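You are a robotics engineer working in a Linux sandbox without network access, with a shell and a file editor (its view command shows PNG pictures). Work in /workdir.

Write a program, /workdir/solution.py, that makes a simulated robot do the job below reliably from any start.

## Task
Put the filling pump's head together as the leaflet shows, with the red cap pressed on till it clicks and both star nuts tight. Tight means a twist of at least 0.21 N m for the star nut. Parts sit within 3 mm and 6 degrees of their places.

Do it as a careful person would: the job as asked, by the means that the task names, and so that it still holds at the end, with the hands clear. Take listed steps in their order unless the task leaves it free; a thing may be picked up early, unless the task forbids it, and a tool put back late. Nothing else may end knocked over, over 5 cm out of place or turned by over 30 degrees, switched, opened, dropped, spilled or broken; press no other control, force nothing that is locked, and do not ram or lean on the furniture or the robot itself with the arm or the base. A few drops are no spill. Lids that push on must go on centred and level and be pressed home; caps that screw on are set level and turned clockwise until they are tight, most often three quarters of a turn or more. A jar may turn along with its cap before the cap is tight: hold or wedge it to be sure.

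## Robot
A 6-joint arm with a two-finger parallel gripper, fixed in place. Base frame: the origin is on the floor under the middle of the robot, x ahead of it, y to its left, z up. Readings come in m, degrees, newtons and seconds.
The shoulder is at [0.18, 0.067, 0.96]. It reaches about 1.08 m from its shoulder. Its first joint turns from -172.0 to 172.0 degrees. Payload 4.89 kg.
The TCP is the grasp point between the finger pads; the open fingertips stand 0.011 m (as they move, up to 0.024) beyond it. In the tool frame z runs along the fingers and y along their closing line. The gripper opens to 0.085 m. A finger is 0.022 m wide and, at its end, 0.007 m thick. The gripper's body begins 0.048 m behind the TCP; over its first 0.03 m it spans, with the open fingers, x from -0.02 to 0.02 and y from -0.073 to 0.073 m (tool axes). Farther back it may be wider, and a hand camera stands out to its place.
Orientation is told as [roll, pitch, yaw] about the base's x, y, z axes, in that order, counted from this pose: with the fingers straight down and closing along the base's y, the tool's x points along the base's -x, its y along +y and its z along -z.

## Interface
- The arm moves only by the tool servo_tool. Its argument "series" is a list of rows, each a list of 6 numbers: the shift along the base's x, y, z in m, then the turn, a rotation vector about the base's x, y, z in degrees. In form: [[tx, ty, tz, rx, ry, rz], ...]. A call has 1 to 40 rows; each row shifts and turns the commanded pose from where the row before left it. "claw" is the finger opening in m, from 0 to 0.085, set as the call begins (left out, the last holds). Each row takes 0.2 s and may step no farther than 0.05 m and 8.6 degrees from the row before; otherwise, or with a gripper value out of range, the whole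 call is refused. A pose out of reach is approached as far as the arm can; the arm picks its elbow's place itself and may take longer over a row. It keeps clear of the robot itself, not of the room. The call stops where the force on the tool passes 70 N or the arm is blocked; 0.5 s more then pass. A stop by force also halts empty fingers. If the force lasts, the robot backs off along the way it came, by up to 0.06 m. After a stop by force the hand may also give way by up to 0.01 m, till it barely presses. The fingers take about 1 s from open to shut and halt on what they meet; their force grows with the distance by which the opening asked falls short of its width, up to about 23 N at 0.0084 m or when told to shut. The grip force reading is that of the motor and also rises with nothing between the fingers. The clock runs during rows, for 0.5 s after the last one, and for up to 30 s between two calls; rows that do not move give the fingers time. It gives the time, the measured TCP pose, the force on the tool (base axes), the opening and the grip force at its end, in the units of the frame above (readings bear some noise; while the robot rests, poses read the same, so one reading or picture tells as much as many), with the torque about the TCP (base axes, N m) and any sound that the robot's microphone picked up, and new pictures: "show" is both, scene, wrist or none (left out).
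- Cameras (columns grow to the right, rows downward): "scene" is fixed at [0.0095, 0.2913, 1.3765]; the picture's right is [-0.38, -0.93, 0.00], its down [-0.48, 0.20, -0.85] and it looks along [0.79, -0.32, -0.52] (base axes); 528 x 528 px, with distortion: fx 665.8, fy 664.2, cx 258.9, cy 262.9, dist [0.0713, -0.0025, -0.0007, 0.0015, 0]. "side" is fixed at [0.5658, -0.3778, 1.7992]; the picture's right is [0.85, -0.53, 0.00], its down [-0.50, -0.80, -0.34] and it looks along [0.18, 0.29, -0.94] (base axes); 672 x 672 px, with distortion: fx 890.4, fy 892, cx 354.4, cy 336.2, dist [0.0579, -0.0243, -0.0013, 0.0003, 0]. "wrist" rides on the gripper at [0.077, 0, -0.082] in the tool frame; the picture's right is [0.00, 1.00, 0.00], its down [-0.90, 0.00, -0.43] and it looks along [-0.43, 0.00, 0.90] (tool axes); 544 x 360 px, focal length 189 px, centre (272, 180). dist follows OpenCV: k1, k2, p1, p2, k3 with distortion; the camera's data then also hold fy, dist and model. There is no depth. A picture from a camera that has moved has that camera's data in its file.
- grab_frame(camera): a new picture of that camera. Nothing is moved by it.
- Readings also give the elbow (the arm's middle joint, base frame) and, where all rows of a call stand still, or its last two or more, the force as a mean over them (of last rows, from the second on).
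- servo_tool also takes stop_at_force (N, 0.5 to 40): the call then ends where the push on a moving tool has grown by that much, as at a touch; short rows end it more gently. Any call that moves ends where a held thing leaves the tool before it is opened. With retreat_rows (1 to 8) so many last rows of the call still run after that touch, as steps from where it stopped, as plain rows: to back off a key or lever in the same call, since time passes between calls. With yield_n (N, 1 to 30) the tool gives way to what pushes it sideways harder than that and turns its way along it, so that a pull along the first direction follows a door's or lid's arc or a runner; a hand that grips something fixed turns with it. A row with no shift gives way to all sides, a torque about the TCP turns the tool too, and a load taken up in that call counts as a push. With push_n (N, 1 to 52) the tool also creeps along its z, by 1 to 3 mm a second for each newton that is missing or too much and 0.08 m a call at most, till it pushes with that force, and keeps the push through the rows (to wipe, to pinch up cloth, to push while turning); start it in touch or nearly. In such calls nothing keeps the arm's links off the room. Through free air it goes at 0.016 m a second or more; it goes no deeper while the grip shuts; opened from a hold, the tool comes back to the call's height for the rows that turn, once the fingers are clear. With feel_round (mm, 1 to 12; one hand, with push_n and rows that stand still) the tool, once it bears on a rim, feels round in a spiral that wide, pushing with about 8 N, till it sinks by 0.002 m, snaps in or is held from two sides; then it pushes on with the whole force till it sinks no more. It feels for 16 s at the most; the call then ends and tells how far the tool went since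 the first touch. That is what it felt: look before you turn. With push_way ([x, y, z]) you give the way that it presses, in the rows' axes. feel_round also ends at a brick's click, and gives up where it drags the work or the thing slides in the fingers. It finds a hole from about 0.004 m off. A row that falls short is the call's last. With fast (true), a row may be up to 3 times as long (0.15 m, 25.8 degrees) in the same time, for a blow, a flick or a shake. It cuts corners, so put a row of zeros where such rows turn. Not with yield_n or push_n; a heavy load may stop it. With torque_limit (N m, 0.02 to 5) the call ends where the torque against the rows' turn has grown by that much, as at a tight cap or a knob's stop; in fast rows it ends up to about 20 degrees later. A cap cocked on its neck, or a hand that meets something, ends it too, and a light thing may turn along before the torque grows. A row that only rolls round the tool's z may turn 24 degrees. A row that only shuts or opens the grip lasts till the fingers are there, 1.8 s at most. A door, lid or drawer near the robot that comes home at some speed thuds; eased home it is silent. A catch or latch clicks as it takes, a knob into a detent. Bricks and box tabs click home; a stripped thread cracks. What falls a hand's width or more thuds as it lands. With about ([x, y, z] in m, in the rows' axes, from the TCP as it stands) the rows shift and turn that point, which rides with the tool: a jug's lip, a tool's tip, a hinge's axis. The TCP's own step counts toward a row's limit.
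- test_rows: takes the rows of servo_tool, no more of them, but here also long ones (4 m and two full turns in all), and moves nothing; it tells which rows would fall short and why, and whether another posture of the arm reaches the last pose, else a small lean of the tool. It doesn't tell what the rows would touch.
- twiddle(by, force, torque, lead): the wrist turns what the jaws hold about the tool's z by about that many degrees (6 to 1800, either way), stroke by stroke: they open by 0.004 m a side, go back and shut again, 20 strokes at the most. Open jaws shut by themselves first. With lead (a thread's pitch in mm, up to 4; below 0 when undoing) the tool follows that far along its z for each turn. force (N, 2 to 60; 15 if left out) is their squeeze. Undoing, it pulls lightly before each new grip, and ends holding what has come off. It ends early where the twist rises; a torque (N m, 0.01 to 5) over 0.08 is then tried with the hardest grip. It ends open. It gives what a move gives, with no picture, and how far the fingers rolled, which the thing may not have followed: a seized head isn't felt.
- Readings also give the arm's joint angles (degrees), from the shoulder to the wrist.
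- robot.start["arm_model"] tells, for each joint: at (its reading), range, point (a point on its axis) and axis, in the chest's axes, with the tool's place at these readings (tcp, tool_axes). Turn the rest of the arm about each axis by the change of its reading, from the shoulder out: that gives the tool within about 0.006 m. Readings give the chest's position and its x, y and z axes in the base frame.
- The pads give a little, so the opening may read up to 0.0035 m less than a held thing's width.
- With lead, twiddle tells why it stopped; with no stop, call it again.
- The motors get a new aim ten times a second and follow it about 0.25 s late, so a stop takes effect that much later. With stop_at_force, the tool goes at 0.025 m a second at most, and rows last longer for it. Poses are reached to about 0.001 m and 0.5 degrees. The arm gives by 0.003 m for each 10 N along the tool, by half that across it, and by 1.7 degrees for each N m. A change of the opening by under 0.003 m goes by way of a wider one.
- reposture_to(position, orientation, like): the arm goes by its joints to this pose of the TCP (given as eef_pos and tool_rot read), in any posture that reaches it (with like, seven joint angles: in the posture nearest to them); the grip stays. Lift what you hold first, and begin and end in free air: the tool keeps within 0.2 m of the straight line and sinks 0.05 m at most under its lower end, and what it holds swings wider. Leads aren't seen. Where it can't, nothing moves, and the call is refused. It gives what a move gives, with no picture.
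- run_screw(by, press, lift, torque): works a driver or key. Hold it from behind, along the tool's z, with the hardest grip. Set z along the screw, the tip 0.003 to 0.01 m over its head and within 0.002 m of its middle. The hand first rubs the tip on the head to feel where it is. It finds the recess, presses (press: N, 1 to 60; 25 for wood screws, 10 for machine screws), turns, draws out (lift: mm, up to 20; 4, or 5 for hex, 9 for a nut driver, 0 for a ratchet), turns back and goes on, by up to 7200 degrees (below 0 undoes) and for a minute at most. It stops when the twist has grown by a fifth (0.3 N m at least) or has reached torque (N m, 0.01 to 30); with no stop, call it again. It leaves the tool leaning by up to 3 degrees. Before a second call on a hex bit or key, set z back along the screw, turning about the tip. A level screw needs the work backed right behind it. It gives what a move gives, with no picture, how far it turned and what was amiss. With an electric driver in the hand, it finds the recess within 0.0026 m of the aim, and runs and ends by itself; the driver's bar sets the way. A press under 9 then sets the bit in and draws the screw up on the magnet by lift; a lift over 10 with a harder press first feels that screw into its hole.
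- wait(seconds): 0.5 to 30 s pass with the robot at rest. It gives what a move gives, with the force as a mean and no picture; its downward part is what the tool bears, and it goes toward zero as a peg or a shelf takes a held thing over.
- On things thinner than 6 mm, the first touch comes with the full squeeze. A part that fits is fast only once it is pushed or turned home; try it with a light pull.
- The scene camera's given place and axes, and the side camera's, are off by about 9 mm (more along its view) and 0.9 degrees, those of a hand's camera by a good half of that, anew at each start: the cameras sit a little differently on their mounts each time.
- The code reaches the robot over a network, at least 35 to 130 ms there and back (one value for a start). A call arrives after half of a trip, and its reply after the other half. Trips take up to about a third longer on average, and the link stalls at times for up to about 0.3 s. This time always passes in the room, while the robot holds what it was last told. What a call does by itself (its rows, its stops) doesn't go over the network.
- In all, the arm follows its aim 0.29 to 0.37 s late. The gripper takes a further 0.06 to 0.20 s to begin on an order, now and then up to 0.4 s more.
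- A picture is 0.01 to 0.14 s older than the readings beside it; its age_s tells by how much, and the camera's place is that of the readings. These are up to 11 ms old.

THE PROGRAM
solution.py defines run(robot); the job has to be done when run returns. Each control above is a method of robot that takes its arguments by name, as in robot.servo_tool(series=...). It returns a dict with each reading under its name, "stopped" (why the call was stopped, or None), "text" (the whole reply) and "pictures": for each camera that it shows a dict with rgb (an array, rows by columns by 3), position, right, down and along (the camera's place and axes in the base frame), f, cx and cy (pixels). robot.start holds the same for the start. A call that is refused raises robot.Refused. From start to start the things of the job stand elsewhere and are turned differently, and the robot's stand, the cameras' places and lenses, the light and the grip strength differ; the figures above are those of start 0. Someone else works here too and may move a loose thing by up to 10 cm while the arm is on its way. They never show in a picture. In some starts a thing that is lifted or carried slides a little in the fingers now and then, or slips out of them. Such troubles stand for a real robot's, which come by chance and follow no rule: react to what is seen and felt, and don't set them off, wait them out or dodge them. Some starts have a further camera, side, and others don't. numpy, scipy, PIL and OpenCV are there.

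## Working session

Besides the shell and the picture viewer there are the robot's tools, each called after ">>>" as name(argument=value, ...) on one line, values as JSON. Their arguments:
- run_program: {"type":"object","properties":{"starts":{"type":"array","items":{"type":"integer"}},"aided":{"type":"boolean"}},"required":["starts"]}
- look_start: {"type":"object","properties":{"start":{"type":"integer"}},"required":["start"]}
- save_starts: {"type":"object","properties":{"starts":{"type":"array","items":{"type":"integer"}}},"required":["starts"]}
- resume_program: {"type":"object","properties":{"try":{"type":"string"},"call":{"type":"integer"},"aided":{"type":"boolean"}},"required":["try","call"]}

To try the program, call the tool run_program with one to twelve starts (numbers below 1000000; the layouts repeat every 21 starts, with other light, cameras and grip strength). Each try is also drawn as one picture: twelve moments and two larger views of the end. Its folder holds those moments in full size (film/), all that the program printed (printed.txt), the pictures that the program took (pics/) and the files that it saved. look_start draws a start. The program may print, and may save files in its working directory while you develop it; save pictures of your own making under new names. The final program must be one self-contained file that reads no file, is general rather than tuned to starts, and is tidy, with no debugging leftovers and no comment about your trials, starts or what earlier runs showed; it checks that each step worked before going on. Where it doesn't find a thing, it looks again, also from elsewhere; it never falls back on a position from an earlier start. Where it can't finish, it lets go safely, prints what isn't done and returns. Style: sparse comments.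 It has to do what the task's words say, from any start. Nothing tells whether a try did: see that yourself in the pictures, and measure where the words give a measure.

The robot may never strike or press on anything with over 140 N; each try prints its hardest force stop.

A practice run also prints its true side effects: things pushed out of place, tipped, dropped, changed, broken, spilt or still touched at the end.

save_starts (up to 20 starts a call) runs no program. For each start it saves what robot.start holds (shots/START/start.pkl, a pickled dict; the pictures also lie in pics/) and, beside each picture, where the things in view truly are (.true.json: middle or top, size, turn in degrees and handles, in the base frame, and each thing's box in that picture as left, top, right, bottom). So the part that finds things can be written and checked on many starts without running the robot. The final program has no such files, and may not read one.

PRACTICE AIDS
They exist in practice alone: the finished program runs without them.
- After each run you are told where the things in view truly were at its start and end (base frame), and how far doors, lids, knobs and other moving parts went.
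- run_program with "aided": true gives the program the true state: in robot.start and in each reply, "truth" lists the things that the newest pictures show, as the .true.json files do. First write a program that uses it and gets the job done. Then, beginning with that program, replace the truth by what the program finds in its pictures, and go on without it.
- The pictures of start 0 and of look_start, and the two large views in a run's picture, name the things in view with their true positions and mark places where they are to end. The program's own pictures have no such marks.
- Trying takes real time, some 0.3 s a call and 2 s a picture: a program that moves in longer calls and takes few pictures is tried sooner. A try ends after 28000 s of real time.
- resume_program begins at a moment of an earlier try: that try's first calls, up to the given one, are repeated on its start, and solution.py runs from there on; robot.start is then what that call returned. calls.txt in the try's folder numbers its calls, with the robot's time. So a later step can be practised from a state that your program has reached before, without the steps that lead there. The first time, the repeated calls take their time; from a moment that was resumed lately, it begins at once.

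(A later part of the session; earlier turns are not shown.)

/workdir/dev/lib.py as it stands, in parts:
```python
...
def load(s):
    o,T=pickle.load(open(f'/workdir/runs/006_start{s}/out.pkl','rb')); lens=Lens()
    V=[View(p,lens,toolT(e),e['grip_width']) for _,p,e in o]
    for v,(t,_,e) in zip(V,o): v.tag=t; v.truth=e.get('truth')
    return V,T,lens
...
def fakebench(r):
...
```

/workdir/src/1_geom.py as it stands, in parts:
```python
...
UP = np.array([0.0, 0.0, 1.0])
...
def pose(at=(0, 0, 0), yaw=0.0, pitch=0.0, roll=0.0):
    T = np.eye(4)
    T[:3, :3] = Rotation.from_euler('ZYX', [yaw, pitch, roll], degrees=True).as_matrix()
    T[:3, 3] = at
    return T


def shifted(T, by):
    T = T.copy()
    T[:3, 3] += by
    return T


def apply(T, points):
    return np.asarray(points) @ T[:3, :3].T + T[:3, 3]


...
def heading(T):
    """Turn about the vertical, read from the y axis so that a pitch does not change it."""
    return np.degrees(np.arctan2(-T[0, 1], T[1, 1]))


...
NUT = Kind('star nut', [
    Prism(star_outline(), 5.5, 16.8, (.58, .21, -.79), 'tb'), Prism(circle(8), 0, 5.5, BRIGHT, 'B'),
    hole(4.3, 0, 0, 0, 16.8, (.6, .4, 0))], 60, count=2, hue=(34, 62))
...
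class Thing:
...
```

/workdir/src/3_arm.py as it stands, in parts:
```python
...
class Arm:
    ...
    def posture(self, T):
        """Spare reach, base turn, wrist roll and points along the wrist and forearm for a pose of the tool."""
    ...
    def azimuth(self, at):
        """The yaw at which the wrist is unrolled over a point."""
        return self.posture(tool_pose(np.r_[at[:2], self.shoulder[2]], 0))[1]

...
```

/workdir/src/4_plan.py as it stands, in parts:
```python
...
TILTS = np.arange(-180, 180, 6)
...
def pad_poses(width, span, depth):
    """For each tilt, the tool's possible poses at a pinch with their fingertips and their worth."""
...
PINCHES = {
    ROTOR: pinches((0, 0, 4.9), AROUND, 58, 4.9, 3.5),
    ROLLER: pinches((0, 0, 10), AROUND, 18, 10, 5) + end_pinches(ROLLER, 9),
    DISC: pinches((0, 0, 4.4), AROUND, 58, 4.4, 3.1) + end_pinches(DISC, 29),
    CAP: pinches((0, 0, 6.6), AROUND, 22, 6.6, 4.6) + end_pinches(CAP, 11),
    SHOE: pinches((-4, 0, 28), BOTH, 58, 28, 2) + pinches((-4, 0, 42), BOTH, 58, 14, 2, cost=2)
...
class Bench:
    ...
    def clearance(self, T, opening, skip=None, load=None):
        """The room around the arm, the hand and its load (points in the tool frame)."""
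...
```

```bash
cd /workdir && cat src/5_job.py | head -330
```

```text
# ---------------------------------------------------------------- looking

USUAL_BENCH = 0.75


class Eyes:
    """Keeps the picture of the bench true."""

    def __init__(self, arm, bench):
        self.arm, self.bench, self.lens = arm, bench, Lens()
        self.lost = []

    def look(self):
        return View(self.arm.picture(), self.lens, self.arm.T, self.arm.opening)

    def go(self, goal, opening=None):
        """Moves the empty hand, high enough to pass over whatever may have been moved."""
        arm, bench = self.arm, self.bench
        opening = arm.claw if opening is None else opening
        near = norm((goal[:3, 3] - arm.at)[:2]) < 0.02
        floor = 0.0 if near else bench.level + STUD_TOP * MM + 0.04
        if not arm.follow(bench.route(goal, max(opening, arm.opening), floor=floor, margin=0.02), claw=opening):
            arm.rise(0.05)
            raise Setback('the hand met something on its way')

    def look_at(self, point, *how):
        self.go(self.bench.viewpoint(point, *how))
        return self.look()

    def overview(self, point, level):
        arm, views = self.arm, []
        ahead = pose(yaw=arm.azimuth(point))
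        for side in (-0.1, 0.1):
            at = np.r_[point[:2], level + 0.34] + apply(ahead, (-0.04, side, 0))
            goal = arm.within_reach(tool_pose(at, arm.azimuth(at), -15))
            way = [shifted(arm.T, (goal[2, 3] - arm.at[2]) * UP)]
            first, last = (np.arctan2(*(T[:3, 3] - arm.shoulder)[1::-1]) for T in (arm.T, goal))
            for turn in np.arange(0.7, abs(last - first) - 0.3, 0.7) * np.sign(last - first):
                way.append(pose(arm.shoulder, np.degrees(turn)) @ pose(-arm.shoulder) @ way[0])
            if not arm.move(*way, goal, claw=0.085):
                raise Trouble('the arm met something while it looked for the kit')
            views.append(self.look())
        return views

    def likely_places(self):
        """Where the fixed cameras suggest the kit is, and then places all round the robot."""
        fixed = [View(p) for name, p in self.arm.robot.start['pictures'].items() if name != 'wrist']
        for view in fixed:
            centre = view.on_level(view.centre, USUAL_BENCH)
            for spot in view.spots(SHOE)[:1]:
                yield (view.on_level(spot.mean(0), USUAL_BENCH) + centre) / 2
        for yaw in (0, -45, -90, -135, 45, 90, 135):
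            yield self.arm.shoulder + apply(pose(yaw=yaw), (0.7, 0, 0))

    def find_kit(self):
        bench = self.bench
        for place in self.likely_places():
            guard = find_guard(self.overview(place, USUAL_BENCH), USUAL_BENCH)
            trace('place', place, 'guard', guard and guard.score)  #DBG
            if guard is None or guard.score < 0.5:
                continue
            bench.level, aim = guard.T[2, 3], guard.middle
            for _ in range(3):
                views = self.overview(aim, bench.level)
                drive = find_large(views, DRIVE, pose(bench.level * UP), [BRIGHT], 2.5 * MM)
                trace('drive', drive.middle, drive.score)  #DBG
                if drive.score > 0.5 and norm((drive.middle - aim)[:2]) < 0.22:
                    bench.drive = drive
                    return views
                aim = drive.middle if drive.score > 0.5 else aim + 0.12 * unit(aim - self.arm.shoulder)
        raise Trouble('the kit was not found')

    def find_leaflet(self, views):
        bench = self.bench
        stance = shifted(LEAFLET_STANCE, bench.level * UP)
        leaflet = find_large(views, LEAFLET, stance, [WARM, np.array([1.5, 0.5, -0.5])], 6 * MM, [bench.drive])
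        trace('leaflet', leaflet.middle, heading(leaflet.T), leaflet.score)  #DBG
        if leaflet.score > 0.35 and leaflet.distance(bench.drive.T[None, :3, 3])[0] > 0.03:
            bench.leaflet = leaflet

    def lacking(self, kind):
        return kind.count - sum(t.kind is kind for t in self.bench.things)

    def gather(self, views, least=0.55, sure=True):
        """Adds the parts that stand upright in the views and are not known yet."""
        bench = self.bench
        for kind in sorted(PARTS, key=lambda k: -k.radius):
            if self.lacking(kind):
                for part in find_upright(views, kind, bench.level, bench.things):
                    apart = bench.room(apply(part.T, kind.middle[None])) > 0.004
                    if self.lacking(kind) and part.score > least and apart and norm(part.middle - bench.drive.middle) < 0.65:
                        part.sure = sure
                        bench.loose.append(part)
                        trace('  found', kind.name, part.middle, round(part.score, 2), error(part))  #DBG

    def survey(self):
        arm, bench = self.arm, self.bench
        bench.drive, bench.leaflet, bench.loose = None, None, []
        views = self.find_kit()
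        centre = bench.drive.T[:3, 3].copy()
        views += self.overview(centre, bench.level)
        self.find_leaflet(views)
        self.gather(views, 0.5)
        close = []
        for swing, height, tilt in ((0, .23, 0), (-75, .19, -25), (-150, .185, 0), (0, .195, 25), (75, .19, -20), (150, .185, 0)):
            T = tool_pose(centre + height * UP, arm.azimuth(centre) + swing, tilt)
            if arm.reaches(T) and bench.clearance(T, arm.claw) > 0.02:
                self.go(T)
                close.append(self.look())
        rise = calibrate(close, [bench.drive] + bench.loose, self.lens)
        bench.level += rise
        arm.agree_with(close)
        for view in views:
            view.mask_fingers()
        trace('level', bench.level, self.lens.error * 1000, 'drive', rate(close, bench.drive), error(bench.drive))  #DBG
        if rate(close, bench.drive, bench.things) < 0.5:
            raise Setback('the drive is not where it was seen')
        if bench.leaflet:
            bench.leaflet.T[2, 3] += rise
            fit(views + close, bench.leaflet, bench.things, reaches=(6, 4, 2))
        bench.loose = []
        self.gather(close + views)
        for kind in PARTS:
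            while self.lacking(kind) and self.hunt(kind):
                pass
        feet = [t.corners[:, :2] for t in bench.loose + [bench.drive]]
        bench.area = cv2.convexHull(np.vstack(feet).astype(np.float32))[:, 0]

    def lose(self, part, near):
        if part in self.bench.loose:
            self.bench.loose.remove(part)
        self.lost.append((part.kind, near))

    def examine(self, kind, at, first=None):
        """Looks at a place from all sides for a part in any pose; tells whether there is one."""
        bench = self.bench
        swings = (-110, 0, 110) if self.arm.posture(self.arm.T)[2] > 0 else (110, 0, -110)
        views = [self.look_at(at, swing, 0.17 + kind.radius / 2, (12, -5, 30)) for swing in swings]
        views = [first] + views if first else views
        part = find_tumbled(views, kind, at, bench.level, bench.things)
        trace('  examine', kind.name, at, '->', part.middle, 'lean %.0f' % lean(part.T), round(part.score, 2), error(part)); snapshot(self, kind, at, views)  #DBG
        if part.score < 0.45 or any(t.kind is kind and norm(t.middle - part.middle) < 0.008 for t in bench.things):
            return False
        bench.loose.append(part)
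        return True

    def hunt(self, kind, near=None):
        """Looks for a missing part, first near a place and then all round the drive."""
        bench, tried = self.bench, []
        centre = bench.drive.T[:3, 3]
        places = [] if near is None else [np.r_[near[:2], bench.level]] * 3
        places += [centre + apply(pose(yaw=self.arm.azimuth(centre) + yaw), (r, 0, 0))
                   for r, yaws in ((0.17, (0, 90, 180, 270)), (0.38, range(30, 360, 60))) for yaw in yaws]
        for i, place in enumerate(places):
            if bench.leaflet and bench.leaflet.distance(place[None] + 0.1 * UP)[0] < 0:
                continue
            view = self.look_at(place, (0, 110, -110)[i % 3], 0.27)
            found = [at for at in suspects(view, kind, bench.level, bench.things)
                     if norm(at - centre) < 0.65 and all(norm(at - other) > 0.015 for other in tried)]
            found = [(find_tumbled([view], kind, at, bench.level, bench.things).score, at)
                     for at in sorted(found, key=lambda at: norm(at - place))[:8]]
            trace('  hunt', kind.name, place, [(round(float(s), 2), at) for s, at in found], truth_of_kind(kind))  #DBG
            for score, at in sorted(found, key=lambda guess: -guess[0])[:2]:
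                if score > 0.33:
                    tried.append(at)
                    if self.examine(kind, at, view):
                        return True
        return False

    def account_for(self, kind):
        """Finds what was lost, and makes sure of the parts of the kind that is needed now."""
        bench = self.bench
        for part in [t for t in bench.loose if t.kind is kind and not t.sure]:
            bench.loose.remove(part)
            if not self.examine(kind, part.middle):
                self.lose(part, part.middle)
        while self.lost:
            lost_kind, near = self.lost.pop()
            if self.lacking(lost_kind):
                self.hunt(lost_kind, near)
        if not any(t.kind is kind for t in bench.loose) and not self.hunt(kind):
            raise Trouble(f'the {kind.name} was not found')

    def confirm(self, view, part):
        """Corrects the part's place from a close view; gives the part up as lost if it is not there."""
        others = [t for t in self.bench.things if t is not part]
        seen = search(view, part.kind, part.T, others, angles=None if lean(part.T) < 2 else [0])
        trace('  confirm', part.kind.name, (seen.middle - part.middle) * 1000, round(seen.score, 2), error(seen))  #DBG
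        if seen.score < min(0.45, 0.7 * part.score):
            self.lose(part, part.middle)
            return False
        turn = wrap(turn_between(part.T, seen.T)[2], part.period) if part.period else 0
        part.T = shifted(turned(part.T, part.kind, turn), seen.middle - part.middle)
        return True

    def refresh(self, view):
        """Notes loose parts that have left their places, and finds them again if they show."""
        bench = self.bench
        for part in list(bench.loose):
            if norm(view.eye - part.middle) < 0.36 and Sight(view, part, bench.things).share > 0.8:
                others = [t for t in bench.things if t is not part]
                if rate([view], part, others) < 0.3 and search(view, part.kind, part.T, others, angles=[0]).score < 0.35:
                    trace('  gone', part.kind.name, part.middle)  #DBG
                    self.lose(part, part.middle)
        self.gather([view], 0.62, sure=False)

    def follow_head(self, views, load=()):
        """Corrects the place of the drive with all that is on it; tells whether the views bear it out."""
        bench = self.bench
        head, around = [bench.drive] + bench.seated, bench.loose + list(load)

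        def support(things):
            sights = [Sight(v, t, things + around).measure(1.5) for v in views for t in things]
            return sum(s.support() for s in sights) / max(sum(s.weight.sum() for s in sights), 20)

        moved = [t.copy() for t in head]
        fit(views, moved[0], moved + around, level_spread(3 * MM, 0.04), reaches=(5, 3, 2, 1.5), riders=moved[1:])
        before, after = support(head), support(moved)
        shift = norm(moved[0].corners - bench.drive.corners).max()
        trace('  head', round(before, 2), round(after, 2), 'shift %.2f' % (shift * 1000), error(moved[0]))  #DBG
        if max(before, after) < 0.33:
            return False
        self.move_head(moved[0], 1.0 if shift > 0.8 * MM and after > before + 0.05 else 0.4)
        return True

    def move_head(self, seen, share=1.0):
        drive = self.bench.drive
        pivot, turn = drive.middle, wrap(heading(seen.T) - heading(drive.T), DRIVE.symmetry)
        step = share * np.r_[seen.middle - pivot, 0, 0, np.radians(turn)]
        for thing in [drive] + self.bench.seated:
            nudge(thing, step, pivot)

    def find_head(self):
        """Makes sure of the drive's place, and searches for the drive if it has been moved."""
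        bench = self.bench
        for _ in range(3):
            views = [self.look_at(bench.drive.middle, swing, 0.22) for swing in (-60, 60)]
            if self.follow_head(views) and self.follow_head(views):
                return
            views = self.overview(bench.drive.middle, bench.level)
            self.move_head(find_large(views, DRIVE, pose(bench.level * UP), [BRIGHT], 2.5 * MM))
        raise Trouble('the drive was not found again')


# ---------------------------------------------------------------- the job

class Job:
    def __init__(self, robot):
        self.arm = Arm(robot)
        self.bench = Bench(self.arm)
        self.eyes = Eyes(self.arm, self.bench)
        self.todo = list(SEATS)
        self.held = self.plan = self.in_hand = self.width = None
        self.head_in_doubt = False

    def run(self):
        self.insist(self.eyes.survey, 3)
        while self.todo:
            trace('==', self.todo[0].name, 't', self.arm.reply['t'])  #DBG
            self.insist(self.install, 10)
        self.arm.rise(0.1)

    def insist(self, step, attempts):
        for left in reversed(range(attempts)):
            try:
                return step()
            except (Setback, self.arm.robot.Refused) as setback:
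                trace('SETBACK', setback)  #DBG
                if not left:
                    raise Trouble(str(setback))
                self.clear_hand()

    def withdraw(self):
        """Lets go of what the hand holds and lifts the hand clear."""
        with suppress(Trouble, self.arm.robot.Refused):
            self.clear_hand()
        with suppress(self.arm.robot.Refused):
            if self.held:
                self.arm.servo([[0, 0, -3 * MM, 0, 0, 0]] * 40, stop_at_force=4)
                self.let_go()
            self.arm.rise(0.1)

    # ---- taking and carrying

    def choose(self, seat):
        bench = self.bench
        parts = sorted((t for t in bench.loose if t.kind is seat.kind),
                       key=lambda t: norm(t.middle - bench.drive.middle))
        for planner, part in product((bench.direct_plan, bench.staging_plan, bench.clearing_plan), parts):
            plan = planner(part, seat)
            if plan:
                return plan
            if bench.drive.distance(part.corners).min() < 0.06 and part.middle[2] > bench.level + 0.05:
                plan = bench.staging_plan(part, seat)
                if plan:
                    return plan
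        self.eyes.lose(parts[0], parts[0].middle)
        raise Setback(f'there is no way to take the {seat.kind.name} where it lies')

    def take(self, plan):
        """Looks closely at the part and takes it; tells whether it was still where the plan had it."""
        arm, bench, eyes, part = self.arm, self.bench, self.eyes, plan.part
        planned, above = part.T, plan.tool
        top = max(part.corners[:, 2].max() + 0.02, bench.level + 0.07)
        rise = top - apply(above, fingertips(plan.opening))[:, 2].min()
        above = shifted(above, way_in(above) * rise / way_in(above)[2])
        trace('  plan', part.kind.name, 'direct' if plan.spot is None else ('stage', plan.spot[:3, 3], round(lean(plan.spot)), round(lean(plan.spot @ plan.hold @ FINGERS_DOWN))), 'lean %.0f' % lean(above @ FINGERS_DOWN), 'roll %.0f' % arm.posture(above)[2], 'w %.0f' % (plan.pinch.width * 1000), 'room %.1f' % (bench.clearance(plan.tool, plan.opening, part) * 1000))  #DBG
        eyes.go(arm.within_reach(above), plan.opening)
        view = eyes.look()
        there = eyes.confirm(view, part)
        eyes.refresh(view)
        if not there or part not in bench.loose:
            return False
        if norm((part.T - planned)[:3, 3]) > 0.01 or norm(turn_between(planned, part.T)) > 10:
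            return False
        if bench.clearance(plan.tool, plan.opening, part) < 0.5 * MM:
            return False
        self.grasp(plan)
        return True

    def grasp(self, plan):
        arm, part = self.arm, plan.part
        goal = plan.tool
        way = way_in(goal)
        over = arm.within_reach(shifted(goal, way * (arm.at[2] - goal[2, 3]) / way[2]))
        if not arm.move(over, shifted(goal, 0.003 * way), step=0.006, stop_at_force=6):
            arm.move(over)
            self.eyes.lose(part, part.middle)
```

```bash
cd /workdir && cat src/5_job.py | tail -n +331; cat dev/hooks.py
```

```text
            raise Setback(f'the fingers met something beside the {part.kind.name}')
        arm.settle(goal)
        arm.grip(0)
        trace('  grasp', (goal[:3, 3] - arm.at) * 1000, 'w %.1f' % (arm.opening * 1000), arm.force)  #DBG
        if not (-0.05 if plan.pinch.rough else -5 * MM) < arm.opening - plan.pinch.width < 3.5 * MM:
            arm.grip(plan.opening)
            arm.move(over, step=0.015)
            self.eyes.lose(part, part.middle)
            raise Setback(f'the {part.kind.name} did not come between the fingers')
        self.bench.loose.remove(part)
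        self.held, self.plan, self.width, self.in_hand = part, plan, arm.opening, inv(arm.T) @ part.T
        self.in_hand[1, 3] = inv(plan.hold)[1, 3]

    def still_held(self):
        arm, part = self.arm, self.held
        part.T = arm.T @ self.in_hand
        if arm.opening < self.width - 5 * MM or 'left the tool' in (arm.reply['stopped'] or ''):
            arm.grip(0)
            if arm.opening > 6 * MM:
                self.width, part.sure = arm.opening, False
                raise Setback(f'the {part.kind.name} has turned in the fingers')
            self.eyes.lose(self.let_go(lift=0.0), arm.at)
            raise Setback(f'the {part.kind.name} slipped out of the fingers')

    def carry(self, T):
        """Carries the held part to a pose, as low as the things on the way allow."""
        kind = self.held.kind
        load = apply(self.in_hand, np.vstack([kind.hull[::2], kind.hull[::2] * (0.5, 0.5, 1)]))
        arrived = self.arm.follow(self.bench.route(T @ inv(self.in_hand), self.width, load))
        self.still_held()
        if not arrived:
            self.arm.rise(0.03)
            raise Setback(f'the {kind.name} met something on its way')

    def let_go(self, opening=0.0, lift=0.06):
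        part, self.held = self.held, None
        self.arm.grip(max(opening, self.arm.opening, self.width + RELEASE))
        self.arm.rise(lift)
        return part

    def set_down(self, spot):
        self.carry(shifted(spot, 0.018 * UP))
        self.arm.servo([[0, 0, -1.5 * MM, 0, 0, 0]] * 30, stop_at_force=4)
        self.still_held()
        trace('  set down', (self.held.T - spot)[:3, 3] * 1000, self.arm.reply['stopped'][:20])  #DBG
        as_planned = abs(self.held.T[2, 3] - spot[2, 3]) < 3 * MM
        part = self.let_go(self.plan.pinch.width + 12 * MM)
        part.T = part.kind.tidy(part.kind.resting(spot, np.r_[part.middle[:2], self.bench.level]))
        part.sure = part.sure and as_planned and lean(part.T) < 1
        self.bench.loose.append(part)

    def clear_hand(self):
        """Sets what the hand still holds on a free spot."""
        bench, part = self.bench, self.held
        for _ in range(3):
            if self.held:
                with suppress(Setback):
                    self.still_held()
                    stance = np.eye(4) if self.plan.spot is None else self.plan.spot
                    own = heading(self.arm.T) - heading(stance @ self.plan.hold)
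                    spots = [part.kind.resting(pose(yaw=own + yaw) @ stance, at)
                             for at in bench.free_spots(part) for yaw in (0, 45, -45, 90, -90, 135, -135)]
                    rooms = [min(bench.pick_room(part, T @ inv(self.in_hand), self.width)[0], 0.01) for T in spots]
                    if max(rooms, default=0) > 0:
                        self.set_down(spots[np.argmax(rooms)])
        if self.held:
            raise Trouble(f'the {part.kind.name} could not be set down')

    # ---- seating

    def measure_hold(self, view):
        """Finds how the part really sits in the fingers."""
        arm, part = self.arm, self.held
        axes, expected = arm.T[:3, :3], part.T.copy()
        fit([view], part, spread=[1.5 * MM, MM, 0.2 * MM, 0.003, 0.006, 0.03], axes=axes)
        slid = (part.T - expected)[:3, 3] @ axes
        trace('  hold', slid * 1000, turn_between(expected, part.T) @ axes, round(part.score, 2), 'true', held_error(Thing(part.kind, expected), arm))  #DBG
        if part.score < 0.5 or abs(slid[0]) > 1.2 * MM:
            trials = []
            for pitch in (0, -10, 10, -20, 20):
                for down in (0, 4 * MM, 8 * MM, -4 * MM):
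                    trial = Thing(part.kind, shifted(expected, down * axes[:, 2]))
                    nudge(trial, np.r_[0, 0, 0, np.radians(pitch) * axes[:, 1]], trial.middle)
                    score, shift = Sight(view, trial).best_shift(12)
                    trial.T = shifted(trial.T, view.on_level(view.project(trial.middle) + shift, trial.middle[2]) - trial.middle)
                    trials.append((score, trial))
            trials = [fit([view], t, spread=[3 * MM, MM, 3 * MM, 0.005, 0.1, 0.05], axes=axes)
                      for _, t in sorted(trials, key=lambda trial: -trial[0])[:4]]
            best = max(trials, key=lambda t: t.score)
            part.T, part.score = best.T, best.score
            trace('  SLID', (part.T - expected)[:3, 3] @ axes * 1000, turn_between(expected, part.T) @ axes, round(part.score, 2))  #DBG
            if part.score < 0.45:
                part.T = expected
                raise Setback(f'the {part.kind.name} does not sit in the fingers as it should')
        self.in_hand = inv(arm.T) @ part.T

    def height_over(self, place):
        self.still_held()
        return self.held.T[2, 3] - place[2, 3]

    def lower(self, seat, place, force=7):
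        """Lowers the part, slowly where it may meet something; returns how high over its seat it stays."""
        height, rows = self.height_over(place), []
        marks = [h for h in (seat.entry, seat.catch, THREAD_END * MM + self.bench.level - place[2, 3], 0.0) if h is not None]
        marks += [THREAD * MM] * (seat.kind is NUT)
        while height > -3 * MM and len(rows) < 40:
            step = 1.2 * MM if any(-2.5 * MM < height - h < 4.5 * MM for h in marks) else 4 * MM
            rows.append([0, 0, -step, 0, 0, 0])
            height -= step
        self.arm.servo(rows, stop_at_force=force)
        trace('  lower %.1f' % (self.height_over(place) * 1000), 'off', (self.held.T - place)[:2, 3] * 1000, self.arm.force, bool(self.arm.reply['stopped']), self.arm.reply.get('heard'))  #DBG
        return self.height_over(place)

    def feel(self, place, radius):
        self.arm.servo([STILL] * 3, push_n=8, feel_round=radius)
        trace('  feel %.1f' % (self.height_over(place) * 1000), 'off', (self.held.T - place)[:2, 3] * 1000, self.arm.force, self.arm.reply['t'], self.arm.reply['stopped'], [l for l in self.arm.reply['text'].split('\n') if 'felt' in l or 'feel' in l])  #DBG
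        return self.height_over(place)

    def slide_on(self, seat, place, enough=2 * MM):
        """Slides the part down its peg, feeling round or turning it a little where it does not go."""
        arm, turns = self.arm, [2.5, -2.5, 5, -5, 7.5, -7.5]
        arm.settle(shifted(place, (seat.entry + 2.5 * MM) * UP) @ inv(self.in_hand))
        height, stuck = self.lower(seat, place), 0
        while height > enough:
            before = height
            if stuck and seat.catch and abs(height - seat.catch) < 4 * MM and turns:
                pivot, T = apply(self.held.T, seat.pivot), shifted(self.held.T, 2.5 * MM * UP)
                turn = pose(pivot, turns.pop(0) + wrap(heading(place) - heading(T))) @ pose(-pivot)
                arm.settle(turn @ T @ inv(self.in_hand))
                height = self.lower(seat, place)
            elif stuck < 2:
                height = self.feel(place, 2.5 + 2 * stuck)
            else:
                arm.rise(seat.entry - height + 0.01)
                raise Setback(f'{seat.name} does not go down its peg')
            stuck = stuck + 1 if height > before - 2 * MM else 0

    def press_home(self):
        """Presses the held cap on until it clicks."""
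        arm = self.arm
        for force in (12, 18):
            if 'snap' not in arm.heard:
                arm.servo([[0, 0, -0.7 * MM, 0, 0, 0]] * 16, stop_at_force=force)
                trace('  press', force, arm.force, arm.reply['stopped'], arm.heard.split())  #DBG

    def press_with_fingertips(self, place):
        arm = self.arm
        T = tool_pose(place[:3, 3] + (CAP.height + tip_reach(0) + 8 * MM) * UP, arm.azimuth(place[:3, 3]))
        self.eyes.go(shifted(T, 0.03 * UP), 0.0)
        arm.move(T, step=0.006, stop_at_force=8)
        arm.settle(T)
        arm.servo([[0, 0, -0.8 * MM, 0, 0, 0]] * 30, stop_at_force=30)
        proud = arm.at[2] - T[2, 3] + 8 * MM
        trace('  fingertips', proud * 1000, arm.heard.split())  #DBG
        arm.rise(0.05, claw=0.04)
        if 'snap' not in arm.heard and proud > 0.8 * MM:
            raise Trouble('the red cap does not click')

    def lying_in_place(self):
        """A seat of the present step on which a loose part has come to lie by itself, and that part."""
        kind = self.todo[0].kind
        for seat, part in product(self.todo, self.bench.loose):
            if seat.kind is kind and part.kind is kind:
                off = inv(self.bench.place_of(seat)) @ part.T
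                height = {CAP: 4.5 * MM, NUT: (THREAD + 3) * MM}.get(kind, 2.5 * MM)
                turn = 0 if kind in (NUT, CAP, ROLLER) else wrap(heading(off), kind.symmetry)
                if norm(off[:2, 3]) < 3 * MM and off[2, 3] < height and lean(off) < 7 and abs(turn) < 5:
                    return seat, part
        return None

    def install(self):
        """Takes the next part, by way of free spots if its pose calls for that, and seats it."""
        eyes, seat = self.eyes, self.todo[0]
        if self.head_in_doubt:
            eyes.find_head()
        for _ in range(10):
            eyes.account_for(seat.kind)
            in_place = self.lying_in_place()
            if in_place:
                return self.finish_in_place(*in_place)
            plan = self.choose(seat)
            if self.take(plan):
                if plan.spot is None:
                    return self.put_on(seat, pose(yaw=plan.turn))
                self.set_down(plan.spot)
        raise Trouble(f'the {seat.kind.name} could not be taken')

    def put_on(self, seat, turn):
        arm, bench, eyes = self.arm, self.bench, self.eyes
        self.carry(shifted(bench.place_of(seat) @ turn, (seat.entry + 0.012) * UP))
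        view = eyes.look()
        self.measure_hold(view)
        self.head_in_doubt = not eyes.follow_head([view], [self.held]) and not self.head_in_doubt
        if self.head_in_doubt:
            raise Setback('the drive is not where it was')
        place, arm.heard = bench.place_of(seat) @ turn, ''
        self.slide_on(seat, place, {CAP: 3.5 * MM, NUT: (THREAD + 2) * MM}.get(seat.kind, 2 * MM))
        if seat.kind is CAP:
            self.press_home()
        if seat.kind is NUT:
            self.screw_down(seat, place, THREAD * MM)
        part = self.let_go(lift=max(0.04, bench.level + STUD_TOP * MM + 0.04 - arm.at[2]))
        if seat.kind is CAP and 'snap' not in arm.heard:
            self.press_with_fingertips(place)
        self.inspect(seat, part, place)

    def finish_in_place(self, seat, part):
        arm, place = self.arm, self.bench.place_of(seat)
        trace('  IN PLACE', seat.name, (part.T - place)[:3, 3] * 1000)  #DBG
        self.bench.loose.remove(part)
        if seat.kind is CAP:
            self.press_with_fingertips(place)
        if seat.kind is NUT:
            yaw = arm.azimuth(part.middle)
            T = pose(place[:3, 3], yaw + wrap(heading(part.T) - yaw, NUT.symmetry)) @ NUT_HOLD
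            self.eyes.go(shifted(T, 0.04 * UP), NUT_WIDTH + 14 * MM)
            self.held, self.width = part, NUT_WIDTH
            self.screw_down(seat, place, 0.0, max(0.0, part.T[2, 3] - place[2, 3]))
            self.let_go(lift=0.04)
        part.T = pose(place[:3, 3], heading(part.T))
        self.bench.seated.append(part)
        self.todo.remove(seat)

    def centre_on_nut(self, place, height):
        """Puts the open fingers level around the nut, with room left for the wrist to roll."""
        arm = self.arm
        turn = 60 * np.ceil(max(0, arm.posture(arm.T)[2] - 60) / 60)
        T = pose(place[:3, 3] + height * UP, heading(arm.T) + turn) @ NUT_HOLD
        if turn or norm(T[:3, 3] - arm.at) > 0.01:
            arm.move(T, step=0.006, stop_at_force=8)
        arm.settle(T, 0.5 * MM)

    def screw_down(self, seat, place, travel, height=None):
        """Runs the nut down its thread, by `travel` at least, and tightens it."""
        arm, gone = self.arm, 0.0
        if height is not None:
            self.centre_on_nut(place, height)
        for _ in range(8):
            reply = arm.note(arm.robot.twiddle(by=720, lead=PITCH, torque=0.3))
            gone += PITCH * MM * abs(reply['fingers rolled']) / 360
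            trace('  twiddle', (arm.at - place[:3, 3]) * 1000, [reply.get(k) for k in ('t', 'stopped', 'fingers rolled', 'strokes', 'heard')])  #DBG
            if 'nothing' in (reply['stopped'] or ''):
                self.eyes.lose(self.let_go(), place[:3, 3])
                raise Setback(f'{seat.name} fell off its stud')
            self.centre_on_nut(place, max(0.0, (height or travel) - gone))
            if reply['stopped'] and self.tighten() >= 0.26 and gone > travel - 2 * MM:
                return
        self.let_go()
        raise Trouble(f'{seat.name} does not get tight')

    def tighten(self):
        """Turns the nut on slowly with the hardest grip; returns the twist that it bore."""
        arm, twists, openings = self.arm, [0.0, 0.0], []
        arm.grip(0)
        for _ in range(32):
            arm.servo([[0, 0, 0, 0, 0, -2.5], STILL])
            twists.append(arm.torque[2])
            openings.append(arm.opening)
            riding_over = min(openings) < NUT_WIDTH + MM and arm.opening > min(openings) + 1.2 * MM
            if np.median(twists[-3:]) > 0.36 or riding_over:
                break
        twist = max(np.median(twists[i:i + 3]) for i in range(len(twists) - 2))
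        trace('  tighten', twist, np.array(twists[2:]), np.array(openings) * 1000, arm.heard.split())  #DBG
        arm.grip(NUT_WIDTH + 14 * MM)
        return twist

    def inspect(self, seat, part, place):
        """Checks that the part sits where it belongs, and takes note of how the head stands now."""
        arm, bench, eyes = self.arm, self.bench, self.eyes
        views = [eyes.look()]
        if seat.kind is ROTOR:
            eyes.go(tool_pose(arm.at, heading(arm.T) + 80 * np.sign(arm.posture(arm.T)[2])))
            views.append(eyes.look())
        part.T = place
        if seat.kind is NUT:
            part.T = pose(place[:3, 3], heading(search(views[0], NUT, place, bench.things, 2 * MM).T))
        bench.seated.append(part)
        self.head_in_doubt = not eyes.follow_head(views)
        fit(views, part, bench.things, level_spread(MM, 0.1))
        if seat.kind is ROLLER:
            fit(views, bench.seated[0], bench.things, level_spread(0.4 * MM, 0.05), riders=bench.seated[1:])
        off = inv(bench.place_of(seat)) @ part.T
        trace('  inspect', off[:3, 3] * 1000, round(wrap(heading(off), seat.kind.symmetry or 1), 1), round(part.score, 2), error(part))  #DBG
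        eyes.refresh(views[0])
        if part.score < 0.45 or norm(off[:2, 3]) > 2.5 * MM:
            bench.seated.remove(part)
            eyes.lose(part, part.middle)
            raise Setback(f'{seat.name} does not show in its place')
        self.todo.remove(seat)


def run(robot):
    robot = spy(robot)  #DBG
    job = Job(robot)
    try:
        job.run()
    except Trouble as trouble:
        job.withdraw()
        print(f'Stopped, as {trouble}. Not done:', ', '.join(seat.name for seat in job.todo))
    dump(job)  #DBG


import pickle as _pk, time as _tm
np.set_printoptions(suppress=True, linewidth=250, precision=2)
_NAMES = {'pump drive': DRIVE, 'pump rotor': ROTOR, 'pump roller': ROLLER, 'rotor disc': DISC, 'retaining cap': CAP, 'track shoe': SHOE, 'rotor guard': GUARD, 'star nut': NUT}
_S = dict(log=None, out=[], truth=[], last={}, n=0, snaps=[])
def trace(*a):
    if _S['log'] is None: _S['log'] = open('log.txt', 'w')
    print('[%d|%d]' % (_S['n'], len(_S['out']) - 1), *a, file=_S['log'], flush=True)
def truth_of(name): return [(t['centre'], t['yaw'], t['tilt']) for t in _S['truth'] if t['name'] == name]
def _near(thing):
    c = [t for t in _S['truth'] if _NAMES.get(t['name']) is thing.kind]
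    return min(c, key=lambda t: norm(t['centre'] - thing.middle)) if c else None
def error(thing):
    t = _near(thing)
    return '' if t is None else 'err %s %.0f tilt %d' % (((thing.middle - t['centre']) * 1000).round(1), wrap(heading(thing.T) - t['yaw'], thing.kind.symmetry or 1), t['tilt'])
def held_error(thing, arm):
    t = _near(thing)
    return '' if t is None else '%s tilt %d' % (((t['centre'] - thing.middle) @ arm.T[:3, :3] * 1000).round(1), t['tilt'])
class spy:
    def __init__(s, r): s.r = r; s.start = r.start; s.Refused = r.Refused; _S['last'] = r.start
    def __getattr__(s, name):
        def call(**k):
            d = getattr(s.r, name)(**k); _S['n'] += 1
            if d.get('truth'): _S['truth'] = d['truth']
            if name == 'grab_frame':
                _S['out'].append((d['pictures'][k['camera']], {q: _S['last'].get(q) for q in ('eef_pos', 'tool_rot', 'grip_width', 't')}, d.get('truth')))
            else:
                _S['last'] = d
                if d.get('stopped') and 'changed by as much' not in d['stopped'] or d.get('heard'): trace('    !', name, d['t'], d.get('stopped'), d.get('heard'), d['eef_pos'], d['grip_width'], d['contact_force'])
            return d
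        return call
def dump(job):
    b = job.bench
    _pk.dump(dict(pics=_S['out'], lens=job.eyes.lens.error, level=b.level, things=[(t.kind.name, t.T) for t in b.things], area=b.area, snaps=_S['snaps']), open('out.pkl', 'wb'))
    trace('END t', job.arm.reply['t'], 'cpu %.0f' % _tm.process_time(), 'left', [s.name for s in job.todo])

def truth_of_kind(kind): return [(t['centre'], t['tilt']) for t in _S['truth'] if _NAMES.get(t['name']) is kind]
_look = Eyes.look
def _look2(self):
    v = _look(self); v.index = len(_S['out']) - 1; return v
Eyes.look = _look2
def snapshot(eyes, kind, at, views):
    _S['snaps'].append(dict(kind=kind.name, at=at, views=[v.index for v in views], things=[(t.kind.name, t.T.copy()) for t in eyes.bench.things]))
_run = Job.run
def _run2(self):
    try: _run(self)
    except Trouble: raise
    except Exception:
        import traceback; trace('CRASH', traceback.format_exc()); dump(self); raise
Job.run = _run2
_carry = Job.carry
def _carry2(self, T):
    arm = self.arm
    rng = _S.setdefault('rng', np.random.default_rng(int(abs(self.bench.drive.middle[0]) * 100) + DROP_SEED))
    done = _S.setdefault('dropped', set())
    if DROP_P and self.plan.spot is None and self.todo[0].name not in done:
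        done.add(self.todo[0].name)
        if rng.random() < DROP_P:
            load = apply(self.in_hand, self.held.kind.hull[::2])
            P = self.bench.route(T @ inv(self.in_hand), self.width, load)
            k = int(rng.integers(3, max(4, len(P) - DROP_END)))
            if rng.random() < DROP_TILT:
                k = max(3, k // 3)
                arm.follow(P[:k]); arm.rise(0.07)
                arm.move(arm.within_reach(arm.T @ pose(pitch=rng.uniform(-25, 50), roll=rng.uniform(-25, 25))))
                arm.follow([arm.T] * 2, claw=self.width + 0.02)
            else:
                arm.follow(P[:k]); arm.follow(P[k:k + 4], claw=self.width + 0.02)
            trace('INJECTED', self.held.kind.name, k, len(P), arm.at)
            arm.grip(0); self.still_held()
    _carry(self, T)
Job.carry = _carry2
DROP_P, DROP_SEED, DROP_TILT, DROP_END = 0, 0, 0, 0
```

```bash
cd /workdir && cat > dev/e6.py <<'EOF'
exec(open('/workdir/dev/lib.py').read())
V,a,b=fakebench('017_start15'); a.attains=lambda T: True
for t in b.things: print(t.kind.name,t.middle*1000,round(heading(t.T)))
print(a.shoulder,a.stretch,a.hand_length,a.wrist_step,a.side_step, b.level)
T=json.load(open(glob.glob('/workdir/shots/15/*scene.true.json')[0])) if glob.glob('/workdir/shots/15/*scene.true.json') else None
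print(os.listdir('/workdir/shots/15'))
EOF
python dev/e6.py; tail -30 runs/017_start15/log.txt | cut -c1-220; ls runs/017_start15
```

```text
pump drive [824.6  -97.94 811.35] 134
leaflet [963.76 130.88 852.69] -37
rotor [824.5  -97.99 821.35] 135
roller [809.45 -83.5  822.15] -45
roller [ 809.19 -112.69  822.15] 95
roller [ 839.37 -111.84  822.15] -175
roller [838.14 -82.84 822.15] 176
rotor disc [824.03 -97.83 836.55] 136
red cap [824.64 -98.17 848.3 ] 5
track shoe [ 859.15 -133.22  830.35] -47
track shoe [790.64 -63.2  830.35] 134
guard [824.67 -97.9  863.21] 134
star nut [ 850.8  -150.04  876.75] -19
[0.06 0.   0.96] 0.8169551407469812 0.24205408 0.10010380063811439 0.13399482 0.7403362987429082
['start.pkl', 'pics']
[382|87] == star nut 2 t 1047.1
[382|87] SETBACK there is no way to take the star nut where it lies
[384|88]   hunt star nut [ 1.07 -0.16  0.74] [(0.92, array([ 1.08, -0.16,  0.75]))] [([0.85, -0.151, 0.876], 0), ([1.074, -0.16, 0.748], 0)]
[390|91]   examine star nut [ 1.08 -0.16  0.75] -> [ 1.07 -0.16  0.75] lean 0 0.92 err [-0.3  0.8  0.7] -0 tilt 0
[390|91] SETBACK there is no way to take the star nut where it lies
[392|92]   hunt star nut [ 1.07 -0.16  0.74] [(0.94, array([ 1.08, -0.16,  0.75]))] [([0.85, -0.151, 0.876], 0), ([1.074, -0.16, 0.748], 0)]
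[398|95]   examine star nut [ 1.08 -0.16  0.75] -> [ 1.07 -0.16  0.75] lean 0 0.92 err [-0.2  0.8  0.7] -0 tilt 0
[398|95] SETBACK there is no way to take the star nut where it lies
[400|96]   hunt star nut [ 1.07 -0.16  0.74] [(0.94, array([ 1.08, -0.16,  0.75]))] [([0.85, -0.151, 0.876], 0), ([1.074, -0.16, 0.748], 0)]
[406|99]   examine star nut [ 1.08 -0.16  0.75] -> [ 1.07 -0.16  0.75] lean 0 0.92 err [-0.2  0.6  0.7] -0 tilt 0
[406|99] SETBACK there is no way to take the star nut where it lies
[408|100]   hunt star nut [ 1.07 -0.16  0.74] [(0.93, array([ 1.08, -0.16,  0.75]))] [([0.85, -0.151, 0.876], 0), ([1.074, -0.16, 0.748], 0)]
[414|103]   examine star nut [ 1.08 -0.16  0.75] -> [ 1.07 -0.16  0.75] lean 0 0.9 err [-0.1  0.7  0.7] -0 tilt 0
[414|103] SETBACK there is no way to take the star nut where it lies
[416|104]   hunt star nut [ 1.07 -0.16  0.74] [(0.94, array([ 1.08, -0.16,  0.75]))] [([0.85, -0.151, 0.876], 0), ([1.074, -0.16, 0.748], 0)]
[422|107]   examine star nut [ 1.08 -0.16  0.75] -> [ 1.07 -0.16  0.75] lean 0 0.92 err [-0.2  0.7  0.7] 0 tilt 0
[422|107] SETBACK there is no way to take the star nut where it lies
[424|108]   hunt star nut [ 1.07 -0.16  0.74] [(0.93, array([ 1.08, -0.16,  0.75]))] [([0.85, -0.151, 0.876], 0), ([1.074, -0.16, 0.748], 0)]
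[430|111]   examine star nut [ 1.08 -0.16  0.75] -> [ 1.07 -0.16  0.75] lean 0 0.92 err [-0.2  0.8  0.7] -0 tilt 0
[430|111] SETBACK there is no way to take the star nut where it lies
[432|112]   hunt star nut [ 1.07 -0.16  0.74] [(0.94, array([ 1.08, -0.16,  0.75]))] [([0.85, -0.151, 0.876], 0), ([1.074, -0.16, 0.748], 0)]
[438|115]   examine star nut [ 1.08 -0.16  0.75] -> [ 1.07 -0.16  0.75] lean 0 0.91 err [-0.2  0.7  0.7] -0 tilt 0
[438|115] SETBACK there is no way to take the star nut where it lies
[440|116]   hunt star nut [ 1.07 -0.16  0.74] [(0.93, array([ 1.08, -0.16,  0.75]))] [([0.85, -0.151, 0.876], 0), ([1.074, -0.16, 0.748], 0)]
[446|119]   examine star nut [ 1.08 -0.16  0.75] -> [ 1.07 -0.16  0.75] lean 0 0.92 err [-0.1  0.7  0.7] -0 tilt 0
[446|119] SETBACK there is no way to take the star nut where it lies
[448|120]   hunt star nut [ 1.07 -0.16  0.74] [(0.93, array([ 1.08, -0.16,  0.75]))] [([0.85, -0.151, 0.876], 0), ([1.074, -0.16, 0.748], 0)]
[454|123]   examine star nut [ 1.08 -0.16  0.75] -> [ 1.07 -0.16  0.75] lean 0 0.93 err [-0.2  0.8  0.7] -0 tilt 0
[454|123] SETBACK there is no way to take the star nut where it lies
[455|123] END t 1195.9 cpu 118 left ['star nut 2']
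calls.txt
film
film.png
log.txt
out.pkl
pics
printed.txt
solution.py
```

```bash
cd /workdir && cat > dev/e6.py <<'EOF'
exec(open('/workdir/dev/lib.py').read())
V,a,b=fakebench('017_start15'); a.attains=lambda T: True
f=sorted(glob.glob('/workdir/shots/15/pics/*.true.json'))
for x in f:
    T=json.load(open(x)); 
    for t in (T if isinstance(T,list) else T.get('things',[])):
        if 'nut' in t['name']: print(x,t)
tr=[t for t in V[-1].truth if t['name']=='star nut' and t['centre'][2]<.8][0]; print(tr)
part=Thing(NUT,pose([*tr['centre'][:2],b.level],tr['yaw'])); b.loose.append(part)
print('az',a.azimuth(part.middle))
for pinch in PINCHES[NUT][:12]:
    holds,tips,worth=pad_poses(*pinch.shape)
    out=[]
    for i,t in enumerate(TILTS):
        if abs(t)>60: continue
        placed=apply(part.T@pinch.frame,tips[i]); free=placed[...,2].min(1)>b.level+.0008
        j=(worth[i]*free).argmax()
        if not free[j] or worth[i,j]<.0025: continue
        T=part.T@pinch.frame@holds[i,j]
        sp=a.posture(T)
        if sp[0]>-.01: out.append('%d: sp %.0f/%.0f roll %.0f cl %.0f'%(t,sp[0]*1000,a.posture(shifted(T,.06*UP))[0]*1000,sp[2],b.clearance(T,pinch.width+.012,part)*1000))
    print(round(heading(part.T@pinch.frame)),round(pinch.width*1000),out)
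EOF
python dev/e6.py; grep -n "star nut" runs/017_start15/log.txt | head -8 | cut -c1-200
```

```text
/workdir/shots/15/pics/000_scene.true.json {'name': 'star nut', 'centre': [0.618, -0.175, 0.748], 'size': [0.032, 0.028, 0.017], 'yaw': -122.0, 'tilt': 0, 'foot_top_z': [0.74, 0.757], 'box': [193, 304, 209, 321]}
/workdir/shots/15/pics/000_scene.true.json {'name': 'star nut', 'centre': [1.074, -0.16, 0.748], 'size': [0.032, 0.028, 0.017], 'yaw': -16.0, 'tilt': 0, 'foot_top_z': [0.74, 0.757], 'box': [441, 386, 462, 407]}
/workdir/shots/15/pics/000_side.true.json {'name': 'star nut', 'centre': [0.618, -0.175, 0.748], 'size': [0.032, 0.028, 0.017], 'yaw': -122.0, 'tilt': 0, 'foot_top_z': [0.74, 0.757], 'box': [293, 350, 315, 373]}
/workdir/shots/15/pics/000_side.true.json {'name': 'star nut', 'centre': [1.074, -0.16, 0.748], 'size': [0.032, 0.028, 0.017], 'yaw': -16.0, 'tilt': 0, 'foot_top_z': [0.74, 0.757], 'box': [578, 215, 603, 237]}
/workdir/shots/15/pics/000_wrist.true.json {'name': 'star nut', 'centre': [0.618, -0.175, 0.748], 'size': [0.032, 0.028, 0.017], 'yaw': -122.0, 'tilt': 0, 'foot_top_z': [0.74, 0.757], 'box': [201, 155, 215, 169]}
/workdir/shots/15/pics/000_wrist.true.json {'name': 'star nut', 'centre': [1.074, -0.16, 0.748], 'size': [0.032, 0.028, 0.017], 'yaw': -16.0, 'tilt': 0, 'foot_top_z': [0.74, 0.757], 'box': [228, 282, 237, 291]}
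{'name': 'star nut', 'centre': [1.074, -0.16, 0.748], 'size': [0.032, 0.028, 0.017], 'yaw': -16.0, 'tilt': 0, 'foot_top_z': [0.74, 0.757]}
az -16.472431499239878
-16 28 ['24: sp -4/-5 roll -0 cl 13', '30: sp 15/16 roll -0 cl -7', '36: sp 32/34 roll -0 cl -29', '42: sp 45/49 roll -0 cl -50', '48: sp 54/60 roll -0 cl -51', '54: sp 59/67 roll -0 cl -53', '60: sp 60/71 roll -0 cl -69']
44 28 ['48: sp -4/-1 roll -63 cl -6', '54: sp -1/4 roll -61 cl -21', '60: sp -0/7 roll -59 cl -35']
104 28 []
164 28 ['-60: sp 60/71 roll 180 cl -69', '-54: sp 59/67 roll 180 cl -53', '-48: sp 54/60 roll 180 cl -51', '-42: sp 45/49 roll 180 cl -50', '-36: sp 32/34 roll 180 cl -29', '-30: sp 15/16 roll 180 cl -7', '-24: sp -4/-5 roll 180 cl 15']
-136 28 ['-60: sp -0/7 roll 121 cl 8', '-54: sp -1/4 roll 119 cl 9', '-48: sp -4/-1 roll 117 cl 11']
-76 28 []
14 32 ['30: sp 8/8 roll -31 cl -8', '36: sp 24/26 roll -30 cl -30', '42: sp 37/40 roll -29 cl -33', '48: sp 46/51 roll -27 cl -23', '54: sp 50/57 roll -25 cl -23', '60: sp 50/60 roll -22 cl -35']
74 32 []
134 32 ['-60: sp 15/25 roll -159 cl -52', '-54: sp 18/25 roll -156 cl -49', '-48: sp 17/22 roll -154 cl -50', '-42: sp 11/15 roll -152 cl -47', '-36: sp 2/4 roll -151 cl -22', '-30: sp -10/-10 roll -150 cl 0']
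-166 32 ['-60: sp 50/60 roll 158 cl -25', '-54: sp 50/57 roll 155 cl -23', '-48: sp 46/51 roll 153 cl -23', '-42: sp 37/40 roll 151 cl -33', '-36: sp 24/26 roll 150 cl -30', '-30: sp 8/8 roll 149 cl -8']
-106 32 []
-46 32 ['30: sp -10/-10 roll 30 cl 0', '36: sp 2/4 roll 29 cl -22', '42: sp 11/15 roll 28 cl -47', '48: sp 17/22 roll 26 cl -50', '54: sp 18/25 roll 24 cl -49', '60: sp 15/25 roll 21 cl -52']
9:[12|5]   found star nut [ 0.62 -0.17  0.75] 0.73 err [ 0.5  5.4 -2.7] 1 tilt 0
10:[12|5]   found star nut [ 1.08 -0.15  0.75] 0.61 err [ 5.5  7.5 -2.7] 1 tilt 0
22:[24|11]   found star nut [ 1.07 -0.16  0.75] 0.91 err [0.6 1.2 0.7] -0 tilt 0
23:[24|11]   found star nut [ 0.62 -0.17  0.75] 0.87 err [-0.3  0.7  0.7] 1 tilt 0
184:[331|79] == star nut 1 t 784.0
185:[331|79]   plan star nut direct lean 0 roll -29 w 28 room 20.5
186:[333|80]   confirm star nut [ 0.53 -0.04  0.  ] 0.95 err [0.3 0.7 0.7] 1 tilt 0
189:[340|80] INJECTED star nut 4 19 [ 0.66 -0.17  0.85]
```

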